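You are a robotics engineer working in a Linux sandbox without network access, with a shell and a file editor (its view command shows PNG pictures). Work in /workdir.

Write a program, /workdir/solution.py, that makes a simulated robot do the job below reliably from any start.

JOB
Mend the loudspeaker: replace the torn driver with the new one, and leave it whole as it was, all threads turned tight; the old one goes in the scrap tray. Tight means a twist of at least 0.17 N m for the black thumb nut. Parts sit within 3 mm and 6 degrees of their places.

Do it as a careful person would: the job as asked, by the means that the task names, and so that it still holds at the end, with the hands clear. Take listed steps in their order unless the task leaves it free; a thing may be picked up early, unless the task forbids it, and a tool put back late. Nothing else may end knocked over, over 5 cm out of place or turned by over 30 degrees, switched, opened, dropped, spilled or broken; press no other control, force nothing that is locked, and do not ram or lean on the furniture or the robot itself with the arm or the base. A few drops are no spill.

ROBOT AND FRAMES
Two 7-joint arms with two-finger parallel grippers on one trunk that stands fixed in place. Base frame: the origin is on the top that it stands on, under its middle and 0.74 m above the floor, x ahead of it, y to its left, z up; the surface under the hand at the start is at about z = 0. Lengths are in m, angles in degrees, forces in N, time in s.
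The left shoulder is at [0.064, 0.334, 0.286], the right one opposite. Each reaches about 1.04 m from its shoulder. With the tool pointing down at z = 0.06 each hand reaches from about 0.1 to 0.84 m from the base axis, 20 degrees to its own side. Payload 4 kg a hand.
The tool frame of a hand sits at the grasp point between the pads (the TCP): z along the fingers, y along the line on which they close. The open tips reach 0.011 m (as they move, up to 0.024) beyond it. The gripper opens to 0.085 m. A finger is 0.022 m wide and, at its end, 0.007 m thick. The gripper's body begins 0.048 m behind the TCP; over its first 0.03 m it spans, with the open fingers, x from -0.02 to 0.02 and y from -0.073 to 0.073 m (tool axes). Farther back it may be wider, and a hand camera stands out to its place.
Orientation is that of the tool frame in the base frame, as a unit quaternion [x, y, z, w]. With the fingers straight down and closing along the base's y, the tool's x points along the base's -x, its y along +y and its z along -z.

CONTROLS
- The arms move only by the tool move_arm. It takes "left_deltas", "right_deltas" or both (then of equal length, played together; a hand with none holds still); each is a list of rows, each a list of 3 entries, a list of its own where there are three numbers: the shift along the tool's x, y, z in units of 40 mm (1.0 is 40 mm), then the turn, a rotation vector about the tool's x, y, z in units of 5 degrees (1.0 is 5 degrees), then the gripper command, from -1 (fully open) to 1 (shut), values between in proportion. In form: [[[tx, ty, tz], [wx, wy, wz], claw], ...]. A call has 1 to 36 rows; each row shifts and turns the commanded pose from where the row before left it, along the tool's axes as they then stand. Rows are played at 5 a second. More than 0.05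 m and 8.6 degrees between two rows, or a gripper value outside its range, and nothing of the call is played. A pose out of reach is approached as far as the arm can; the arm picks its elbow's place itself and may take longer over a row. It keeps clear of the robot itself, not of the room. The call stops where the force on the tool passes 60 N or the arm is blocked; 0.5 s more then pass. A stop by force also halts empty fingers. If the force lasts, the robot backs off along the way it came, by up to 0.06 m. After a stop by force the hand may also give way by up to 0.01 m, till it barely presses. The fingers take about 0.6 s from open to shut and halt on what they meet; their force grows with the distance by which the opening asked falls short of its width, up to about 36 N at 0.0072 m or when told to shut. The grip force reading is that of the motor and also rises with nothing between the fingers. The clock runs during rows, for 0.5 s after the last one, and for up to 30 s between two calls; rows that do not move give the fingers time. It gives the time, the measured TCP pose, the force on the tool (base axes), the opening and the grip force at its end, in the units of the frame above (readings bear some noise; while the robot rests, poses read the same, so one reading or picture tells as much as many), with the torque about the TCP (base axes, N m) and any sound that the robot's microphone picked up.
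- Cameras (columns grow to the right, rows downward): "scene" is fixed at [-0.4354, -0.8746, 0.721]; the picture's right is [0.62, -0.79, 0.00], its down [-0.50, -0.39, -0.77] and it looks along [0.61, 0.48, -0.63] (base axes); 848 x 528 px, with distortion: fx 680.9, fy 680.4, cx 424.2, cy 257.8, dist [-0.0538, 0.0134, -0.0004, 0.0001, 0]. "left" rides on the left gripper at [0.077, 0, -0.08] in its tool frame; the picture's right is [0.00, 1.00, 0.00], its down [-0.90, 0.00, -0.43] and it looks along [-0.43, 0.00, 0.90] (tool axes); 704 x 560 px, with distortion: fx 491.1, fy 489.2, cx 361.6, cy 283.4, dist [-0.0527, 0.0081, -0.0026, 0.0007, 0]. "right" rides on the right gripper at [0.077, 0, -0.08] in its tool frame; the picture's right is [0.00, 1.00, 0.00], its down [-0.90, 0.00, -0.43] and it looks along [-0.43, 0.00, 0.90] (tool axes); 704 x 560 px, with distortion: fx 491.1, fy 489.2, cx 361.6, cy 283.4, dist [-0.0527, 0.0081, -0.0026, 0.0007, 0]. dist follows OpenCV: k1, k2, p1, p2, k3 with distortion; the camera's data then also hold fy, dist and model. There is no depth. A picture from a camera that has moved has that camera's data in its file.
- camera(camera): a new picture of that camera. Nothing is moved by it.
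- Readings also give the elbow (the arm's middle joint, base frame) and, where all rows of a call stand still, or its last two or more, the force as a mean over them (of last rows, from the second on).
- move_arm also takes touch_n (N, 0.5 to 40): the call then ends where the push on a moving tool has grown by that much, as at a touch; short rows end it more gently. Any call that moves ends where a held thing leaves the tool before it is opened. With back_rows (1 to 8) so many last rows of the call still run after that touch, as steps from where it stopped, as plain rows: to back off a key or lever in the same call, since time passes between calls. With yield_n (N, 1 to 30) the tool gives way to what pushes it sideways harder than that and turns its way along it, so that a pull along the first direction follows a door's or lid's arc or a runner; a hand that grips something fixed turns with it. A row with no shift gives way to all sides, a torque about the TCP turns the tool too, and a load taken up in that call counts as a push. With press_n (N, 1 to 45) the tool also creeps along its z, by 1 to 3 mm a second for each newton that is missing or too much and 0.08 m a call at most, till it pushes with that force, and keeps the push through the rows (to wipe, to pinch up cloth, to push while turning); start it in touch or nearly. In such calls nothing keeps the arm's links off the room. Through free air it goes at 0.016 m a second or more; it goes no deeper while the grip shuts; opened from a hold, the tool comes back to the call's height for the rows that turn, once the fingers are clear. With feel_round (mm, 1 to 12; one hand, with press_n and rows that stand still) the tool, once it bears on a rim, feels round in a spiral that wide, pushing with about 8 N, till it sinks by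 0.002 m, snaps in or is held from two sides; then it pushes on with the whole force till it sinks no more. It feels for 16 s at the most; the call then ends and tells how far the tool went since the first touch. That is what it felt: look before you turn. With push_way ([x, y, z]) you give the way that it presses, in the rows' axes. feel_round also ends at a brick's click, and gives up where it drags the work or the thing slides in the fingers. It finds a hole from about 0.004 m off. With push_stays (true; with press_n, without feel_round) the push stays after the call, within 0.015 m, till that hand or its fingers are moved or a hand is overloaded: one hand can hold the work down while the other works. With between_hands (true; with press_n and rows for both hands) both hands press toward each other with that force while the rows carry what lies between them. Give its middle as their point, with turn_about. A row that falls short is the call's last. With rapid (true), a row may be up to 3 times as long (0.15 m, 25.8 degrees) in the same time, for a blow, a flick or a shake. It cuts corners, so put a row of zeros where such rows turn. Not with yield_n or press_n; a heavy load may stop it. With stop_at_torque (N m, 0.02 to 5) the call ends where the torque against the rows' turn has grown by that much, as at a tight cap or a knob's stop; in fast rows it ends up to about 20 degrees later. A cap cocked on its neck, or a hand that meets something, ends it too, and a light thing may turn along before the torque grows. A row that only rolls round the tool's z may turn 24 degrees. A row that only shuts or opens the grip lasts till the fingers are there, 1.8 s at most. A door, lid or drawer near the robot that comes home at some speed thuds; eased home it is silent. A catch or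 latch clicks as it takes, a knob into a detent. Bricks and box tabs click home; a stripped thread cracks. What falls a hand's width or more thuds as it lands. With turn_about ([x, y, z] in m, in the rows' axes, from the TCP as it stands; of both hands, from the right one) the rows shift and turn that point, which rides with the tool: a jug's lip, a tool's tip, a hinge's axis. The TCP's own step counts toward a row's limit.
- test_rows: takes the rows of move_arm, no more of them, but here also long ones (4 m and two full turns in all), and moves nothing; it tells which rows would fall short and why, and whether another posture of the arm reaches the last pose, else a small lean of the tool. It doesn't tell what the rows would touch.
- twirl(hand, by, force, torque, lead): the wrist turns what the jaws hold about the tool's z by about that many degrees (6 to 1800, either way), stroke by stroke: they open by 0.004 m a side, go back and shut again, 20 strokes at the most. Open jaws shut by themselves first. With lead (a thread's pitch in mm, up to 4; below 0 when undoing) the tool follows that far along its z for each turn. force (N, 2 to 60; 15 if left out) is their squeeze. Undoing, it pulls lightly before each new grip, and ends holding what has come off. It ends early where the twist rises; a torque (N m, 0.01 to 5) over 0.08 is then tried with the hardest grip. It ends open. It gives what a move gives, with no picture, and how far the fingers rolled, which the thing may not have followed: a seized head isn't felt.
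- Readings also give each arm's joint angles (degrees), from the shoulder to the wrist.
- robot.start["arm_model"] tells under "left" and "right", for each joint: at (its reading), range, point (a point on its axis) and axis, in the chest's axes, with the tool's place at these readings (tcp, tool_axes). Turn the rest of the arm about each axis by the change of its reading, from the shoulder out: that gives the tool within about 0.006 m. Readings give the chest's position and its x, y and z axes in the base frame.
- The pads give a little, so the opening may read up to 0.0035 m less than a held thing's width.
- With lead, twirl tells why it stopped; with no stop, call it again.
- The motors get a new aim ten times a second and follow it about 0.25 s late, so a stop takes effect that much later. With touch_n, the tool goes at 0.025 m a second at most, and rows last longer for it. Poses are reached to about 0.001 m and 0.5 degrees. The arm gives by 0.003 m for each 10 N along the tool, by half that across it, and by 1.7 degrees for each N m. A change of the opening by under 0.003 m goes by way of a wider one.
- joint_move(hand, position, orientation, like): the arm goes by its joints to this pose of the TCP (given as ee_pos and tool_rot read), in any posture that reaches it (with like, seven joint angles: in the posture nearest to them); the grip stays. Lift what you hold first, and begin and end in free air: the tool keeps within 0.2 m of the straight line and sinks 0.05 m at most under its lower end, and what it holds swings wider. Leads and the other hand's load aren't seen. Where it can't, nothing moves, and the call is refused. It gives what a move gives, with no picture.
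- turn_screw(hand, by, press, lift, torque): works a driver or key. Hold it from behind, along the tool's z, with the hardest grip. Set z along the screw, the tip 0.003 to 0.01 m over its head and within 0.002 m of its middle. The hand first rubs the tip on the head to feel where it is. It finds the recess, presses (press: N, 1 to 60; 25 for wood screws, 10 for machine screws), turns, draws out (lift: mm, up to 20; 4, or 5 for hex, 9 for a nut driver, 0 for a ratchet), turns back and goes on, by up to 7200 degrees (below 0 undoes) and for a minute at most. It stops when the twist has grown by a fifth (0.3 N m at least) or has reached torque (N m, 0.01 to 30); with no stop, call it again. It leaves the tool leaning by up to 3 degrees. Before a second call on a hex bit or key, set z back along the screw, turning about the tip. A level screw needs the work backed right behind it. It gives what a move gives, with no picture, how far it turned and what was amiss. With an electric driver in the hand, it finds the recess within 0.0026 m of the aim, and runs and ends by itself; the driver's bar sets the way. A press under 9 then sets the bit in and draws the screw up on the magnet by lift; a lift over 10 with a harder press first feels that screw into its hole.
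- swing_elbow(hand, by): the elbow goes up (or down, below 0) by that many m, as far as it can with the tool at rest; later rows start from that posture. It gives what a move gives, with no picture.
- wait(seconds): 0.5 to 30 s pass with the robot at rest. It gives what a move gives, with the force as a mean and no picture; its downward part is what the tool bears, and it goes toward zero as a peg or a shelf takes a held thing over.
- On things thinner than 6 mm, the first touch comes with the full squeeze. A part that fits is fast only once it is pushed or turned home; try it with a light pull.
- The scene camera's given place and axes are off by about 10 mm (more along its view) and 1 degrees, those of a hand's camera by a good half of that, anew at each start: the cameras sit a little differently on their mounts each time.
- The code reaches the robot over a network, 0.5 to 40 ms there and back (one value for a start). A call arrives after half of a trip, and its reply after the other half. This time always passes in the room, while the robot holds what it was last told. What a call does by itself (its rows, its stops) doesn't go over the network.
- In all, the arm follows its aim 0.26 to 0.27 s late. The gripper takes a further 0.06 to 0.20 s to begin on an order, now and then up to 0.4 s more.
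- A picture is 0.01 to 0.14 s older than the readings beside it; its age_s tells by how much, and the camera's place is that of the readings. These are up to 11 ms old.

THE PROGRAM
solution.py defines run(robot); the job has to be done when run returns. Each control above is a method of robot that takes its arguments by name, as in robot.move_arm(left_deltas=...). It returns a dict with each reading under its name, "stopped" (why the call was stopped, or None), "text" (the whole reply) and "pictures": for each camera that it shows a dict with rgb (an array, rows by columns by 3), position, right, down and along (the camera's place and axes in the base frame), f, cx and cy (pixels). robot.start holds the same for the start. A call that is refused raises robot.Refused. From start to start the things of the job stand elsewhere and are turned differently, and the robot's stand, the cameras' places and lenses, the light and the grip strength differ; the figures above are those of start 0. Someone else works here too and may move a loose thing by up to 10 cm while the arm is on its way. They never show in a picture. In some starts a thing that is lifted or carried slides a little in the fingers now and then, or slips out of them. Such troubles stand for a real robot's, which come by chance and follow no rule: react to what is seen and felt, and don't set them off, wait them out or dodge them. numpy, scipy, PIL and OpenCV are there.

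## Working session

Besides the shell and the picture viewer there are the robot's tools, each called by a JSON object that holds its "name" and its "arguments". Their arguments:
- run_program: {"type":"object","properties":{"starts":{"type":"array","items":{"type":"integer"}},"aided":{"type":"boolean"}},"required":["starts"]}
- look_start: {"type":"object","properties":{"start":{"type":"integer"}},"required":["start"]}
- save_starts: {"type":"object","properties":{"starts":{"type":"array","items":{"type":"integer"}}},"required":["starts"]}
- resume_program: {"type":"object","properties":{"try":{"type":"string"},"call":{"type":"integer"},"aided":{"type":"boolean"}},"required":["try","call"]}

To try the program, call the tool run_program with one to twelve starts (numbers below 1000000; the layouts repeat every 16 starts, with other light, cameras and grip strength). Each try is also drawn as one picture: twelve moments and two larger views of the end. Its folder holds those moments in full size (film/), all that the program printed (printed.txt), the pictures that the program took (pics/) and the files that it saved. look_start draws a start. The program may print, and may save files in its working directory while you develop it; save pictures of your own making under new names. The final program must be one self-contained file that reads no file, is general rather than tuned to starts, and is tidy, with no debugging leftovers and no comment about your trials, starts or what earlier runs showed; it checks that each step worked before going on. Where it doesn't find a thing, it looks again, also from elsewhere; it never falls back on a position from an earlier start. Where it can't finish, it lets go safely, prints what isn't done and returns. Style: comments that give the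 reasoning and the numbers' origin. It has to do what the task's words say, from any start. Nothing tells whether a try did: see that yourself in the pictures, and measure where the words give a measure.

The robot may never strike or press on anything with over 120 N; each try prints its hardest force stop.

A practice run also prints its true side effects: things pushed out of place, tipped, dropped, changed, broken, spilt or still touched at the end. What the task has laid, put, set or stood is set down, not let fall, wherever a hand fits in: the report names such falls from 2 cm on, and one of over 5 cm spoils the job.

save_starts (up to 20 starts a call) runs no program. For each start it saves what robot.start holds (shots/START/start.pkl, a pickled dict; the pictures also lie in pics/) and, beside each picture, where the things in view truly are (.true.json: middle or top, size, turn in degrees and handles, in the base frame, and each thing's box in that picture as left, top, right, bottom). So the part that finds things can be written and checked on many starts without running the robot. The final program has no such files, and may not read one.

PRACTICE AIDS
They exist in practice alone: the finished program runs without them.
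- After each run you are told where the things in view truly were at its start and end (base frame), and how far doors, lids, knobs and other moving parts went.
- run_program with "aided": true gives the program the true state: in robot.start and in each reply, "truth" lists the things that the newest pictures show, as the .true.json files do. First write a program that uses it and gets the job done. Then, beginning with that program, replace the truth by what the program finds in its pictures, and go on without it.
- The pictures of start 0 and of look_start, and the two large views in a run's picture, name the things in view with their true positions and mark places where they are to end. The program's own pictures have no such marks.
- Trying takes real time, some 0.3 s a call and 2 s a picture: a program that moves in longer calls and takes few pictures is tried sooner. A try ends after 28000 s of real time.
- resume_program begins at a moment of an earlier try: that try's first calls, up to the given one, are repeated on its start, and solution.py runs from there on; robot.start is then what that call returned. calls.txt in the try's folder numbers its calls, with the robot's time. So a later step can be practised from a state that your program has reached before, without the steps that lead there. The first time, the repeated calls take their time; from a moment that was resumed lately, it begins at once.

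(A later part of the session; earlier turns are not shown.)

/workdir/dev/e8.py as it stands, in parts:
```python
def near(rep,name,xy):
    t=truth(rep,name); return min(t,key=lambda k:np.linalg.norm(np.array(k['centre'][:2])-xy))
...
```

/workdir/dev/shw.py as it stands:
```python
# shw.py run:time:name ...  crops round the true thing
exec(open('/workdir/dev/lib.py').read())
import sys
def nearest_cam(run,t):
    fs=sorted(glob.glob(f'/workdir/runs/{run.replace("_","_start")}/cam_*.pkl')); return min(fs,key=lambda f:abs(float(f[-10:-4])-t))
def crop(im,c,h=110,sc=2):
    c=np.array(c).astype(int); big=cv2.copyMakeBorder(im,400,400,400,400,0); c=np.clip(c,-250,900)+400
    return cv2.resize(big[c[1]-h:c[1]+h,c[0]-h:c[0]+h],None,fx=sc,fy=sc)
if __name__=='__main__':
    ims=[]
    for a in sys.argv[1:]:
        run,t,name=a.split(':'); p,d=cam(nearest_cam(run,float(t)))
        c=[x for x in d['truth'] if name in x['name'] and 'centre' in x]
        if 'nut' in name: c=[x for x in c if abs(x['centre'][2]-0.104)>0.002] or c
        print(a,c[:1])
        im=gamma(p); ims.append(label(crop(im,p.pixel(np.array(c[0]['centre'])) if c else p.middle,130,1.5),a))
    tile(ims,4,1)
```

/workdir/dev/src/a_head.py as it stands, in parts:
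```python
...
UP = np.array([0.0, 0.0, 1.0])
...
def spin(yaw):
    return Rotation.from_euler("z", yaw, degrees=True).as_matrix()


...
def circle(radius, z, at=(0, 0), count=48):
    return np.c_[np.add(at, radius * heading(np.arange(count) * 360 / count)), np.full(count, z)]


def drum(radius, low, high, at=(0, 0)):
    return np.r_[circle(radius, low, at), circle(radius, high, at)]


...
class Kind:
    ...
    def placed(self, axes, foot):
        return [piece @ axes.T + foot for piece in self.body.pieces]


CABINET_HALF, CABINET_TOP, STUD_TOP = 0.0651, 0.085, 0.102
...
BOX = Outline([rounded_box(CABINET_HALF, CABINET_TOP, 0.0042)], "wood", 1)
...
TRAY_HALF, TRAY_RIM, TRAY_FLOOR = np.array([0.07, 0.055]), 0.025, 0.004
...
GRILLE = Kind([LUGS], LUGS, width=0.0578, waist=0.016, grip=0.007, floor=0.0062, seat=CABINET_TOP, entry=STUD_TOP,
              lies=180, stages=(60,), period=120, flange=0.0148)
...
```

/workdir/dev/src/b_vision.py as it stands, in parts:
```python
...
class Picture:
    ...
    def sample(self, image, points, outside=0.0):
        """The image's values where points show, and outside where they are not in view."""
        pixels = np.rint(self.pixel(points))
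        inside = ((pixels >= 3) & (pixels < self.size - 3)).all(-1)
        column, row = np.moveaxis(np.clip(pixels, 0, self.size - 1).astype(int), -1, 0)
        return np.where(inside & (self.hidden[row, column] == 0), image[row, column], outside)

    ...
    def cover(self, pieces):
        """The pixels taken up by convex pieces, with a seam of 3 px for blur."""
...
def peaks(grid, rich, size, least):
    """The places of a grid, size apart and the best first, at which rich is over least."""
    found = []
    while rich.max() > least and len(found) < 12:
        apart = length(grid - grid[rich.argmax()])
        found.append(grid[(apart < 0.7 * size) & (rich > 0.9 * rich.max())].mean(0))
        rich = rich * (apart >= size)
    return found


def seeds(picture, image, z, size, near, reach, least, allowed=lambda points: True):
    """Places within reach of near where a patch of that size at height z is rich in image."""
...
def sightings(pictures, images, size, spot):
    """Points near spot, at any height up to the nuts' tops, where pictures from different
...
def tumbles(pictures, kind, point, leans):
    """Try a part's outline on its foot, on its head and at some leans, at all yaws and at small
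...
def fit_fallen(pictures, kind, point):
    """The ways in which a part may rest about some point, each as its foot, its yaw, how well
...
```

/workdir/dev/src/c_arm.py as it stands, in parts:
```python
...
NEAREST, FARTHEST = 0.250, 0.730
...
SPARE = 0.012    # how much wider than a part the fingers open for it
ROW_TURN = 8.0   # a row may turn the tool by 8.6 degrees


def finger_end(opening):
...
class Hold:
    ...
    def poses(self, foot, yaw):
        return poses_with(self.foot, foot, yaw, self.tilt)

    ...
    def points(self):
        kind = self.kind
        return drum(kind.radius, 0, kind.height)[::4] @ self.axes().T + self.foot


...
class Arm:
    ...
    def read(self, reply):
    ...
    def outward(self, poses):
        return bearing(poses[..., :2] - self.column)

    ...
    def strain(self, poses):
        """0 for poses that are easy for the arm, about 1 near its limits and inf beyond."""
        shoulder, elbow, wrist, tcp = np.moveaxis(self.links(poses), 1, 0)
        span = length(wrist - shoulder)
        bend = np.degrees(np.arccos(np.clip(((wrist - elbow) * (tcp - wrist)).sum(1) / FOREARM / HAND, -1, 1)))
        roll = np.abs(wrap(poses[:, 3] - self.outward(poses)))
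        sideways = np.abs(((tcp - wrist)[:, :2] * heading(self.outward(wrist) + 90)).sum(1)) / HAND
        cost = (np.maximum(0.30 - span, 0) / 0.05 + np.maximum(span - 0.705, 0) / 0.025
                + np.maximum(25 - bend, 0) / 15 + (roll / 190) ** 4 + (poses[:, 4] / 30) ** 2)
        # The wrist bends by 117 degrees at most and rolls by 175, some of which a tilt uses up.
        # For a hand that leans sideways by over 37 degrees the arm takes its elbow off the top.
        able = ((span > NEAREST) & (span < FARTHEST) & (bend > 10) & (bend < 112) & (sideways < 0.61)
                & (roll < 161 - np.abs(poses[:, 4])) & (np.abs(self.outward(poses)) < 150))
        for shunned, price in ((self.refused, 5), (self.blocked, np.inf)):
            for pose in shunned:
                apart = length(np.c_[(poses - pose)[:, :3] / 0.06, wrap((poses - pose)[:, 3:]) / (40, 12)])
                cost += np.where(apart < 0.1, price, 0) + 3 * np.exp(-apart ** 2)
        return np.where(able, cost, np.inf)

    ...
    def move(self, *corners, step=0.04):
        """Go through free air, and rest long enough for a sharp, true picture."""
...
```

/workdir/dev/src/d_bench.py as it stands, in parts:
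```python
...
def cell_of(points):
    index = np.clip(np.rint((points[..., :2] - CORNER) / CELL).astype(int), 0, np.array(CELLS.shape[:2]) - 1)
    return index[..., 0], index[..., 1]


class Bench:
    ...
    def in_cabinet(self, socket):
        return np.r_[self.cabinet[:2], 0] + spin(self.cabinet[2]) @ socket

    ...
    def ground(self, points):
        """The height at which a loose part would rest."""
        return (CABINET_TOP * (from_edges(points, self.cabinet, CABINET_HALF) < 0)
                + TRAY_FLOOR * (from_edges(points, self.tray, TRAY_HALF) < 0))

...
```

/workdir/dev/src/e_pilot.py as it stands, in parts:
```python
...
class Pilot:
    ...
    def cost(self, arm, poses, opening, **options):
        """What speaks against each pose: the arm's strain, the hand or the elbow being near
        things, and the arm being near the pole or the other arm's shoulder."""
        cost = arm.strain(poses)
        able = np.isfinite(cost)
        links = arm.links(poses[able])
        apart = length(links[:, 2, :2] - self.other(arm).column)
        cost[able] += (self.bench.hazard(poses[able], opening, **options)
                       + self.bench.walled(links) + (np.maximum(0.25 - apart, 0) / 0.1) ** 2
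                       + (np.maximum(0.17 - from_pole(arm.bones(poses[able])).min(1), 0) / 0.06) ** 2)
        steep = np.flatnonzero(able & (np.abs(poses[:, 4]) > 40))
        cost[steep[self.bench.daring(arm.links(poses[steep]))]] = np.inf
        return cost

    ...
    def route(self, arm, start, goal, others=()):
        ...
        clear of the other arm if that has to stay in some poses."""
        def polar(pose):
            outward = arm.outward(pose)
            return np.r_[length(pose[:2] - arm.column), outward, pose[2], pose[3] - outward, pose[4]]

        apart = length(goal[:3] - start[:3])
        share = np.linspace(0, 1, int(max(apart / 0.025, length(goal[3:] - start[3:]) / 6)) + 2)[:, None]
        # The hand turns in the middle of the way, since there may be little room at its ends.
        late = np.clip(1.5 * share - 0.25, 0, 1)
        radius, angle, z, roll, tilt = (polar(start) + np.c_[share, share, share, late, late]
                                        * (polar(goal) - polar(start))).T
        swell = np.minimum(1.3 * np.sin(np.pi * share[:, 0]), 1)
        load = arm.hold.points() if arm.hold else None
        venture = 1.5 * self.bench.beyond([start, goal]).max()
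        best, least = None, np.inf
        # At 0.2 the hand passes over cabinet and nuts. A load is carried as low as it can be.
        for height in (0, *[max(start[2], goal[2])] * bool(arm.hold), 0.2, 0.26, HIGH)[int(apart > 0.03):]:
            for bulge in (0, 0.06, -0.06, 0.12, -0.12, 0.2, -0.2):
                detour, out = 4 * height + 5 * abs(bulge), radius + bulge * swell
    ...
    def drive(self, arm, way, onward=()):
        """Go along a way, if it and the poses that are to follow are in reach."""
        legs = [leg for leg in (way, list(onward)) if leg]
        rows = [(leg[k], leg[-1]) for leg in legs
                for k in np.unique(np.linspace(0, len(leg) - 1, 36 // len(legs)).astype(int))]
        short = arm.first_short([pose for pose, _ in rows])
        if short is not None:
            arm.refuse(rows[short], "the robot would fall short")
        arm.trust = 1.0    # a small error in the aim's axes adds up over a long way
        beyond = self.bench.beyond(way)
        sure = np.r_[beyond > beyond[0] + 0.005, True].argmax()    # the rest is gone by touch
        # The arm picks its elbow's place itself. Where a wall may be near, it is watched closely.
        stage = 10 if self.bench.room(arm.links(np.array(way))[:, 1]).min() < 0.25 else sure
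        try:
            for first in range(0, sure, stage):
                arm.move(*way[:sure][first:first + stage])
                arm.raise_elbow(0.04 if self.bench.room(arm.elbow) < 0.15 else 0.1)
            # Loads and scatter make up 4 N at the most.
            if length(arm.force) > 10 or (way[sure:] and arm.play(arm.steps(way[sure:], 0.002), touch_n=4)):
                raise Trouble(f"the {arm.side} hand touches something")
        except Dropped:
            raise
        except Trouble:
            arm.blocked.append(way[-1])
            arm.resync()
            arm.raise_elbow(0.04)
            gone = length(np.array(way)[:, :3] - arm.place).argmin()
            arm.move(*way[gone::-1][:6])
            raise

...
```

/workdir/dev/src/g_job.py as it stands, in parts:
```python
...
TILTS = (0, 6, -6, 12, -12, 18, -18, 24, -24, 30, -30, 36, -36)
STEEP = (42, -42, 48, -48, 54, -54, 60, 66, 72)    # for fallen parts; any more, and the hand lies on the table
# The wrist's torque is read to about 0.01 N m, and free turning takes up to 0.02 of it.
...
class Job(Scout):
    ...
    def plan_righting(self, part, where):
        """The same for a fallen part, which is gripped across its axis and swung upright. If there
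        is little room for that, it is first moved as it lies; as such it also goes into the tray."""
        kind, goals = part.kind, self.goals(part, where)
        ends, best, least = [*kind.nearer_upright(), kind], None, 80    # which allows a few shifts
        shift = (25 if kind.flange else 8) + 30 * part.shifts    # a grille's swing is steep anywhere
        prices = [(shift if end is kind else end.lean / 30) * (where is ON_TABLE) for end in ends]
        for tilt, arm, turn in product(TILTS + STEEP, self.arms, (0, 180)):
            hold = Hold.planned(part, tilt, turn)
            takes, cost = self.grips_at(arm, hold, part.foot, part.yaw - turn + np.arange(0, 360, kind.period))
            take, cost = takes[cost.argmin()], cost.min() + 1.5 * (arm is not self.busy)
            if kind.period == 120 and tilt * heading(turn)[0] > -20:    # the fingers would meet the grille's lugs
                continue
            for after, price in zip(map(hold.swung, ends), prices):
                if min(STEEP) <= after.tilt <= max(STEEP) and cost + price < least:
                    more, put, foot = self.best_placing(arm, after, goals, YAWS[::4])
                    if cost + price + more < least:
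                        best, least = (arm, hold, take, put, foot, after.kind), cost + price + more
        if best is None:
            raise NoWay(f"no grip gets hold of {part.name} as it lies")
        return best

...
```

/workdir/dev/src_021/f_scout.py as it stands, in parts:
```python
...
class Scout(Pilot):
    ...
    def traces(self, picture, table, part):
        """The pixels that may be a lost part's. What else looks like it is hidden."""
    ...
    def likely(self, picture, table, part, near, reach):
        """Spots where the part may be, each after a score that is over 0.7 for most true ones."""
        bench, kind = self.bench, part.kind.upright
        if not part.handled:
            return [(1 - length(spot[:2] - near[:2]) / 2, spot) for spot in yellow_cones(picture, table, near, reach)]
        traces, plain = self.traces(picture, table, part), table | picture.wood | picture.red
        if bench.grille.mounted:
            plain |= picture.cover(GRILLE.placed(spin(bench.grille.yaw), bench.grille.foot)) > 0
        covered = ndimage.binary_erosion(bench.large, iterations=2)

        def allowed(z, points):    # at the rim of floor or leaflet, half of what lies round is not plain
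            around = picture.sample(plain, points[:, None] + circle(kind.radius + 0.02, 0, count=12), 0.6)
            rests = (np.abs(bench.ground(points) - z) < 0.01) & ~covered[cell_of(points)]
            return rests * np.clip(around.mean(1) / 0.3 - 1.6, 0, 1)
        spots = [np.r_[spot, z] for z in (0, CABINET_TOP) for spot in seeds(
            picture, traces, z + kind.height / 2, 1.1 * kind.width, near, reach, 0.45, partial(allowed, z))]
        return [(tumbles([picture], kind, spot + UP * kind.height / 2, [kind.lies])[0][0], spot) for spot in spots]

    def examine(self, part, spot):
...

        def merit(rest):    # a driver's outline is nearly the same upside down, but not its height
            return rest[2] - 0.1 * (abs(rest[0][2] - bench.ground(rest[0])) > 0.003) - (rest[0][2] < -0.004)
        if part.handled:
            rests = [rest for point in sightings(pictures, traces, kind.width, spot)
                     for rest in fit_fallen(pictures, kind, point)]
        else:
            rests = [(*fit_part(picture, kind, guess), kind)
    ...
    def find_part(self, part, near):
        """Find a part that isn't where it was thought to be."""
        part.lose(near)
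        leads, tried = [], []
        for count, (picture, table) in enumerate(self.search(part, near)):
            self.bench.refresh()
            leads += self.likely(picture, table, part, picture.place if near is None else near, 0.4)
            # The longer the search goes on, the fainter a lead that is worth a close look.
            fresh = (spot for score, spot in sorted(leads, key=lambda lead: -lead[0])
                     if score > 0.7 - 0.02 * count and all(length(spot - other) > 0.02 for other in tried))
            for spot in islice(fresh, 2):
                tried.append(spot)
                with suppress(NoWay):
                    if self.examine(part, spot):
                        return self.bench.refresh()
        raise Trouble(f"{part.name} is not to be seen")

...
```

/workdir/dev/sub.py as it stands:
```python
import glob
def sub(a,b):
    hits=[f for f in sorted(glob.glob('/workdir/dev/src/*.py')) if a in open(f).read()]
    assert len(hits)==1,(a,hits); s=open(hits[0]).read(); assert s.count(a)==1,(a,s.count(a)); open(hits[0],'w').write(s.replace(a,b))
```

View /tmp/m.png

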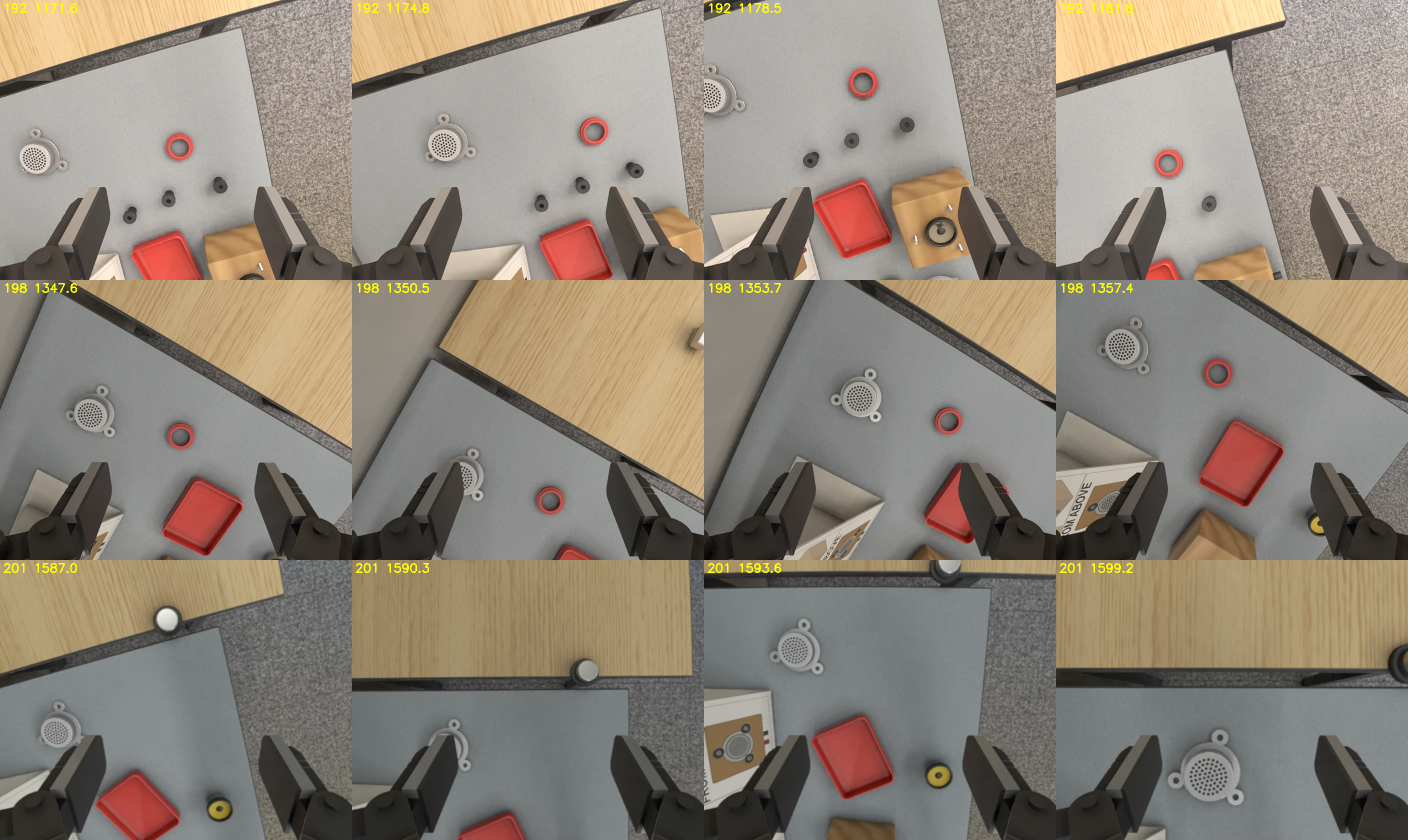

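```bash
cd /workdir; cat > /tmp/ed.py <<'EOF'
exec(open('/workdir/dev/sub.py').read())
sub("while rich.max() > least and len(found) < 12:", "while rich.max() > least and len(found) < 20:")
sub("""        traces, plain = self.traces(picture, table, part), table | picture.wood | picture.red
        if bench.grille.mounted:
            plain |= picture.cover(GRILLE.placed(spin(bench.grille.yaw), bench.grille.foot)) > 0
        covered = ndimage.binary_erosion(bench.large, iterations=2)

        def allowed(z, points):    # at the rim of floor or leaflet, half of what lies round is not plain
            around = picture.sample(plain, points[:, None] + circle(kind.radius + 0.02, 0, count=12), 0.6)
            rests = (np.abs(bench.ground(points) - z) < 0.01) & ~covered[cell_of(points)]
            return rests * np.clip(around.mean(1) / 0.3 - 1.6, 0, 1)
        spots = [np.r_[spot, z] for z in (0, CABINET_TOP) for spot in seeds(
            picture, traces, z + kind.height / 2, 1.1 * kind.width, near, reach, 0.45, partial(allowed, z))]
        return [(tumbles([picture], kind, spot + UP * kind.height / 2, [kind.lies])[0][0], spot) for spot in spots]
""", """        traces, covered = self.traces(picture, table, part), ndimage.binary_erosion(bench.large, iterations=2)
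        cabinet = np.r_[BOX.pieces[0], drum(GRILLE.radius, 0, 0.11)] @ spin(bench.cabinet[2]).T
        ours = table | picture.red | (picture.cover([cabinet + bench.in_cabinet(np.zeros(3))]) > 0)

        def around(image, points):
            return picture.sample(image, points[..., None, :] + circle(kind.radius + 0.02, 0, count=12), 0.6).mean(-1)

        def allowed(z, points):    # at the rim of floor or leaflet, half of what lies round is not plain
            rests = (np.abs(bench.ground(points) - z) < 0.01) & ~covered[cell_of(points)]
            return rests * np.clip(around(ours | picture.wood, points) / 0.3 - 1.6, 0, 1)

        def score(spot):    # the dark gap to the table next door has edges like a part's
            middle = spot + UP * kind.height / 2
            return tumbles([picture], kind, middle, [kind.lies])[0][0] - 0.4 * max(0.8 - around(ours, middle), 0)
        # A ring, seen edge-on, fills a quarter of its patch.
        spots = [np.r_[spot, z] for z in (0, CABINET_TOP) for spot in seeds(
            picture, traces, z + kind.height / 2, 1.1 * kind.width, near, reach, 0.2, partial(allowed, z))]
        return [(score(spot), spot) for spot in spots]
""")
sub("""        def merit(rest):    # a driver's outline is nearly the same upside down, but not its height
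            return rest[2] - 0.1 * (abs(rest[0][2] - bench.ground(rest[0])) > 0.003) - (rest[0][2] < -0.004)
        if part.handled:
            rests = [rest for point in sightings(pictures, traces, kind.width, spot)
                     for rest in fit_fallen(pictures, kind, point)]
""", """        def merit(rest):    # driver and ring have nearly the same outline upside down, but not the same height
            return rest[2] - min(25 * abs(rest[0][2] - bench.ground(rest[0])), 0.1) - (rest[0][2] < -0.004)
        if part.handled:
            rests = [rest for point in (spot + UP * kind.height / 2, *sightings(pictures, traces, kind.width, spot))
                     for rest in fit_fallen(pictures, kind, point)]
""")
sub("""        leads, tried = [], []
""", """        leads, tried = [(0.69, near)] * (part.handled and near[2] <= TRAY_FLOOR), []    # it may still be there
""")
sub("""        # For a hand that leans sideways by over 37 degrees the arm takes its elbow off the top.
        able = ((span > NEAREST) & (span < FARTHEST) & (bend > 10) & (bend < 112) & (sideways < 0.61)
                & (roll < 161 - np.abs(poses[:, 4])) & (np.abs(self.outward(poses)) < 150))
""", """        # The arm swings its elbow far out for a hand that leans sideways by over 37 degrees,
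        # or by over 12 if it is steep, since on the way there the wrist is straight for a moment.
        able = ((span > NEAREST) & (span < FARTHEST) & (bend > 10) & (bend < 112)
                & (sideways < np.where(poses[:, 4] > STEEP, 0.2, 0.61))
                & (roll < 161 - np.abs(poses[:, 4])) & (np.abs(self.outward(poses)) < 150))
""")
sub("""ROW_TURN = 8.0   # a row may turn the tool by 8.6 degrees
""", """ROW_TURN = 8.0   # a row may turn the tool by 8.6 degrees
STEEP = 40       # tilts beyond this are only for standing up a fallen part
""")
sub("STEEP = (42, -42, 48, -48, 54, -54, 60, 66, 72)    # for fallen parts; any more, and the hand lies on the table",
    "SWINGS = (*TILTS, 42, -42, 48, -48, 54, -54, 60, 66, 72)    # any more, and the hand lies on the table")
sub("product(TILTS + STEEP, self.arms", "product(SWINGS, self.arms")
sub("min(STEEP) <= after.tilt <= max(STEEP)", "min(SWINGS) <= after.tilt <= max(SWINGS)")
sub("(np.abs(poses[:, 4]) > 40))", "(np.abs(poses[:, 4]) > STEEP))")
sub("""        late = np.clip(1.5 * share - 0.25, 0, 1)
        radius, angle, z, roll, tilt = (polar(start) + np.c_[share, share, share, late, late]
""", """        # But it does not roll while it is steep.
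        tilted = rolled = np.clip(1.5 * share - 0.25, 0, 1)
        if max(start[4], goal[4]) > STEEP:
            rolled = np.clip(2.5 * share - 1.5 * (start[4] > STEEP), 0, 1)
        radius, angle, z, roll, tilt = (polar(start) + np.c_[share, share, share, rolled, tilted]
""")
sub("            arm.move(*way[gone::-1][:6])\n", "            arm.move(*way[gone::-1][:6], step=0.005)\n")
EOF
python3 /tmp/ed.py; cat dev/lik.py | head -30; (python3 dev/rig.py g180 0 1 2 3 4 5 6 7 8 9 10 11 12 13 14 15 > /tmp/a.txt 2>&1 &  python3 dev/rig.py n80,d73,r180,r90 0 3 5 11 13 > /tmp/b.txt 2>&1; wait); cat /tmp/a.txt /tmp/b.txt
```

```text
# dataset of search pictures: rank of the true place among the candidates
exec(open('/workdir/dev/shw.py').read().split("if __name__")[0])
import copy
def cases(runs,most=4):
    for a in runs:
        d0=f'/workdir/runs/{a.replace("_","_start")}'; L=[l.split() for l in open(d0+'/log.txt')]
        d=load(d0+'/state_99.pkl'); b=Bench(d['bench']['open_spots']); b.cabinet=d['bench']['cabinet']; b.set_cabinet(b.cabinet)
        lost=None; n=0; known={}
        for l in L:
            if len(l)<2: continue
            if l[1] in('spot_tray',): b.tray=np.array(re.findall(r'-?[\d.]+',' '.join(l[3:]).split(']')[0]),float)
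            if l[1]=='INJECT' or 'left the fingers' in ' '.join(l): n=0
            if l[1] in('see_hold','plan_pick') : lost='nut' if l[2]=='nut' else 'new'; n=0
            if l[1]=='carve':
                p,c=cam(d0+'/cam_%06.1f.pkl'%float(l[0])); n+=1
                if c['tone'] is None: c['tone']=table_tone([p],PROBES)
                if lost and (n>most or (a,lost) in (("019_2","nut"),("019_6","new"),("019_9","nut")) and int(float(l[0]))%6): continue
                table=p.table(c['tone']); b.carve(p,table)
                for x in c['truth']:
                    if 'centre' not in x: continue
                    if 'new' in x['name']: known['new']=x
                    if 'nut' in x['name'] and abs(x['centre'][2]-0.104)>0.002: known['nut']=x
                if not lost: continue
                part=b.new if lost=='new' else b.nuts[0]; part.handled=True; part.lose(None)
                if lost=='nut' and 'new' in known: b.new.foot=np.r_[known['new']['centre'][:2],0]
                x=[x for x in c['truth'] if 'centre' in x and lost in x['name'] and abs(x['centre'][2]-0.104)>0.002]
                b.refresh()
                yield a,float(l[0]),b,part,p,table,x[0] if x else None
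RUNS=['019_2','019_6','019_9','019_10','019_12','019_15']
if __name__=='__main__':
0 g180 [ 0.16 -0.83] r t-24 c1 -> t-24 c1 lean 180 | r t-48 c4 -> t72 c8 lean 60 3s
1 g180 [ 0.36 -0.27] r t-24 c1 -> t-24 c1 lean 180 | r t-48 c4 -> t72 c9 lean 60 3s
2 g180 [ 0.23 -0.01] r t-24 c1 -> t-24 c1 lean 180 | r t-48 c4 -> t72 c9 lean 60 4s
3 g180 [-0.11 -0.15] l t-24 c5 -> t-24 c1 lean 180 | l t-48 c4 -> t72 c9 lean 60 3s
4 g180 [0.18 0.13] l t-48 c5 -> t72 c10 lean 60 2s
5 g180 [ 0.13 -0.06] r t-24 c2 -> t-24 c1 lean 180 | l t24 c2 -> t24 c2 lean 180 | l t-48 c6 -> t72 c11 lean 60 2s
6 g180 [ 0.62 -0.41] r t24 c1 -> t24 c1 lean 180 | r t-48 c4 -> t72 c8 lean 60 2s
7 g180 [ 0.15 -0.23] none 1s
8 g180 [ 0.27 -0.55] r t-24 c1 -> t-24 c1 lean 180 | r t-48 c4 -> t72 c12 lean 60 3s
9 g180 [ 0.44 -0.65] r t24 c1 -> t24 c1 lean 180 | l t-48 c6 -> t72 c10 lean 60 4s
10 g180 [-0.01 -0.2 ] l t24 c3 -> t24 c1 lean 180 | l t-48 c4 -> t72 c9 lean 60 4s
11 g180 [ 0.01 -0.52] r t-24 c1 -> t-24 c1 lean 180 | r t-24 c1 -> t-24 c1 lean 180 | none 2s
12 g180 [ 0.62 -0.31] r t66 c7 -> t-54 c5 lean 60 2s
13 g180 [ 0.12 -0.02] r t-24 c4 -> t-24 c1 lean 180 | r t-48 c4 -> t72 c8 lean 60 3s
14 g180 [ 0.04 -0.19] r t-24 c7 -> t-24 c1 lean 180 | r t-24 c1 -> t-24 c1 lean 180 | l t-48 c10 -> t72 c9 lean 60 3s
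15 g180 [ 0.52 -0.63] r t-24 c1 -> t-24 c1 lean 180 | r t-48 c4 -> t72 c8 lean 60 3s
0 n80 [ 0.08 -0.79] r t36 c3 -> t-44 c3 lean 0 3s
0 d73 [ 0.15 -0.75] r t-36 c2 -> t37 c2 lean 0 2s
0 r180 [ 0.19 -0.79] r t0 c1 -> t0 c1 lean 180 | r t-48 c4 -> t54 c4 lean 78 20s
0 r90 [ 0.04 -0.85] r t30 c1 -> t-25 c1 lean 35 2s
3 n80 [ 0.31 -0.55] r t-6 c1 -> t-6 c0 lean 80 | r t-42 c3 -> t38 c2 lean 0 10s
3 d73 [-0.05 -0.18] l t12 c2 -> t12 c1 lean 73 | r t-36 c2 -> t37 c2 lean 0 4s
3 r180 [ 0.32 -0.49] r t-6 c1 -> t-6 c1 lean 180 | l t-48 c5 -> t54 c6 lean 78 23s
3 r90 [-0.05 -0.19] l t6 c4 -> t-49 c4 lean 35 2s
5 n80 [ 0.15 -0.06] l t0 c2 -> t0 c1 lean 80 | l t-36 c3 -> t44 c3 lean 0 6s
5 d73 [ 0.08 -0.16] l t0 c1 -> t0 c0 lean 73 | l t36 c2 -> t-37 c2 lean 0 6s
5 r180 [ 0.21 -0.03] l t0 c1 -> t0 c1 lean 180 | l t-36 c4 -> t66 c8 lean 78 28s
5 r90 [ 0.18 -0.04] l t-12 c1 -> t43 c3 lean 35 1s
11 n80 [ 0.25 -0.02] r t-6 c2 -> t-6 c1 lean 80 | r t36 c3 -> t-44 c3 lean 0 7s
11 d73 [ 0.19 -0.47] r t24 c8 -> t-49 c4 lean 0 0s
11 r180 [-0.05 -0.56] r t-12 c1 -> t-12 c1 lean 180 | l t-36 c5 -> t66 c7 lean 78 15s
11 r90 [ 0.2  -0.45] l t30 c4 -> t-25 c2 lean 35 1s
13 n80 [ 0.04 -0.14] l t0 c2 -> t0 c0 lean 80 | r t-42 c3 -> t38 c2 lean 0 3s
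13 d73 [ 0.45 -0.61] r t-6 c1 -> t67 c7 lean 0 3s
13 r180 [ 0.61 -0.41] r t-6 c1 -> t-6 c1 lean 180 | r t-48 c4 -> t54 c5 lean 78 19s
13 r90 [ 0.31 -0.52] r t0 c0 -> t0 c0 lean 90 | r t30 c1 -> t-25 c1 lean 35 4s
```

```bash
cd /workdir && ls dev dev/src && wc -l dev/src/* && cat dev/build.sh
```

```text
dev:
base.py
build.sh
c1.py
e1.py
e2.py
e3.py
e4.py
e5.py
e6.py
e7.py
e8.py
exa.py
fix14L.npy
gri.py
holdfit.py
holds.py
kin0.py
lg.sh
lib.py
lik.py
mapv.py
mont.py
p1.py
p2.py
p3.py
p4.py
p5.py
pk.py
replay.py
rig.py
shw.py
src
src_017
src_018
src_019
src_020
src_021
stub.py
sub.py
v0.py
v1.py

dev/src:
a_head.py
b_vision.py
c_arm.py
d_bench.py
e_pilot.py
f_scout.py
g_job.py
z_dev.py
   212 dev/src/a_head.py
   396 dev/src/b_vision.py
   370 dev/src/c_arm.py
   218 dev/src/d_bench.py
   168 dev/src/e_pilot.py
   311 dev/src/f_scout.py
   501 dev/src/g_job.py
   138 dev/src/z_dev.py
  2314 total
#!/bin/sh
# build.sh 'DEV=dict(...)' [extra file]
cd /workdir; cat dev/src/[a-z]_*.py $2 > solution.py; echo "$1" >> solution.py; python3 -m py_compile solution.py
```

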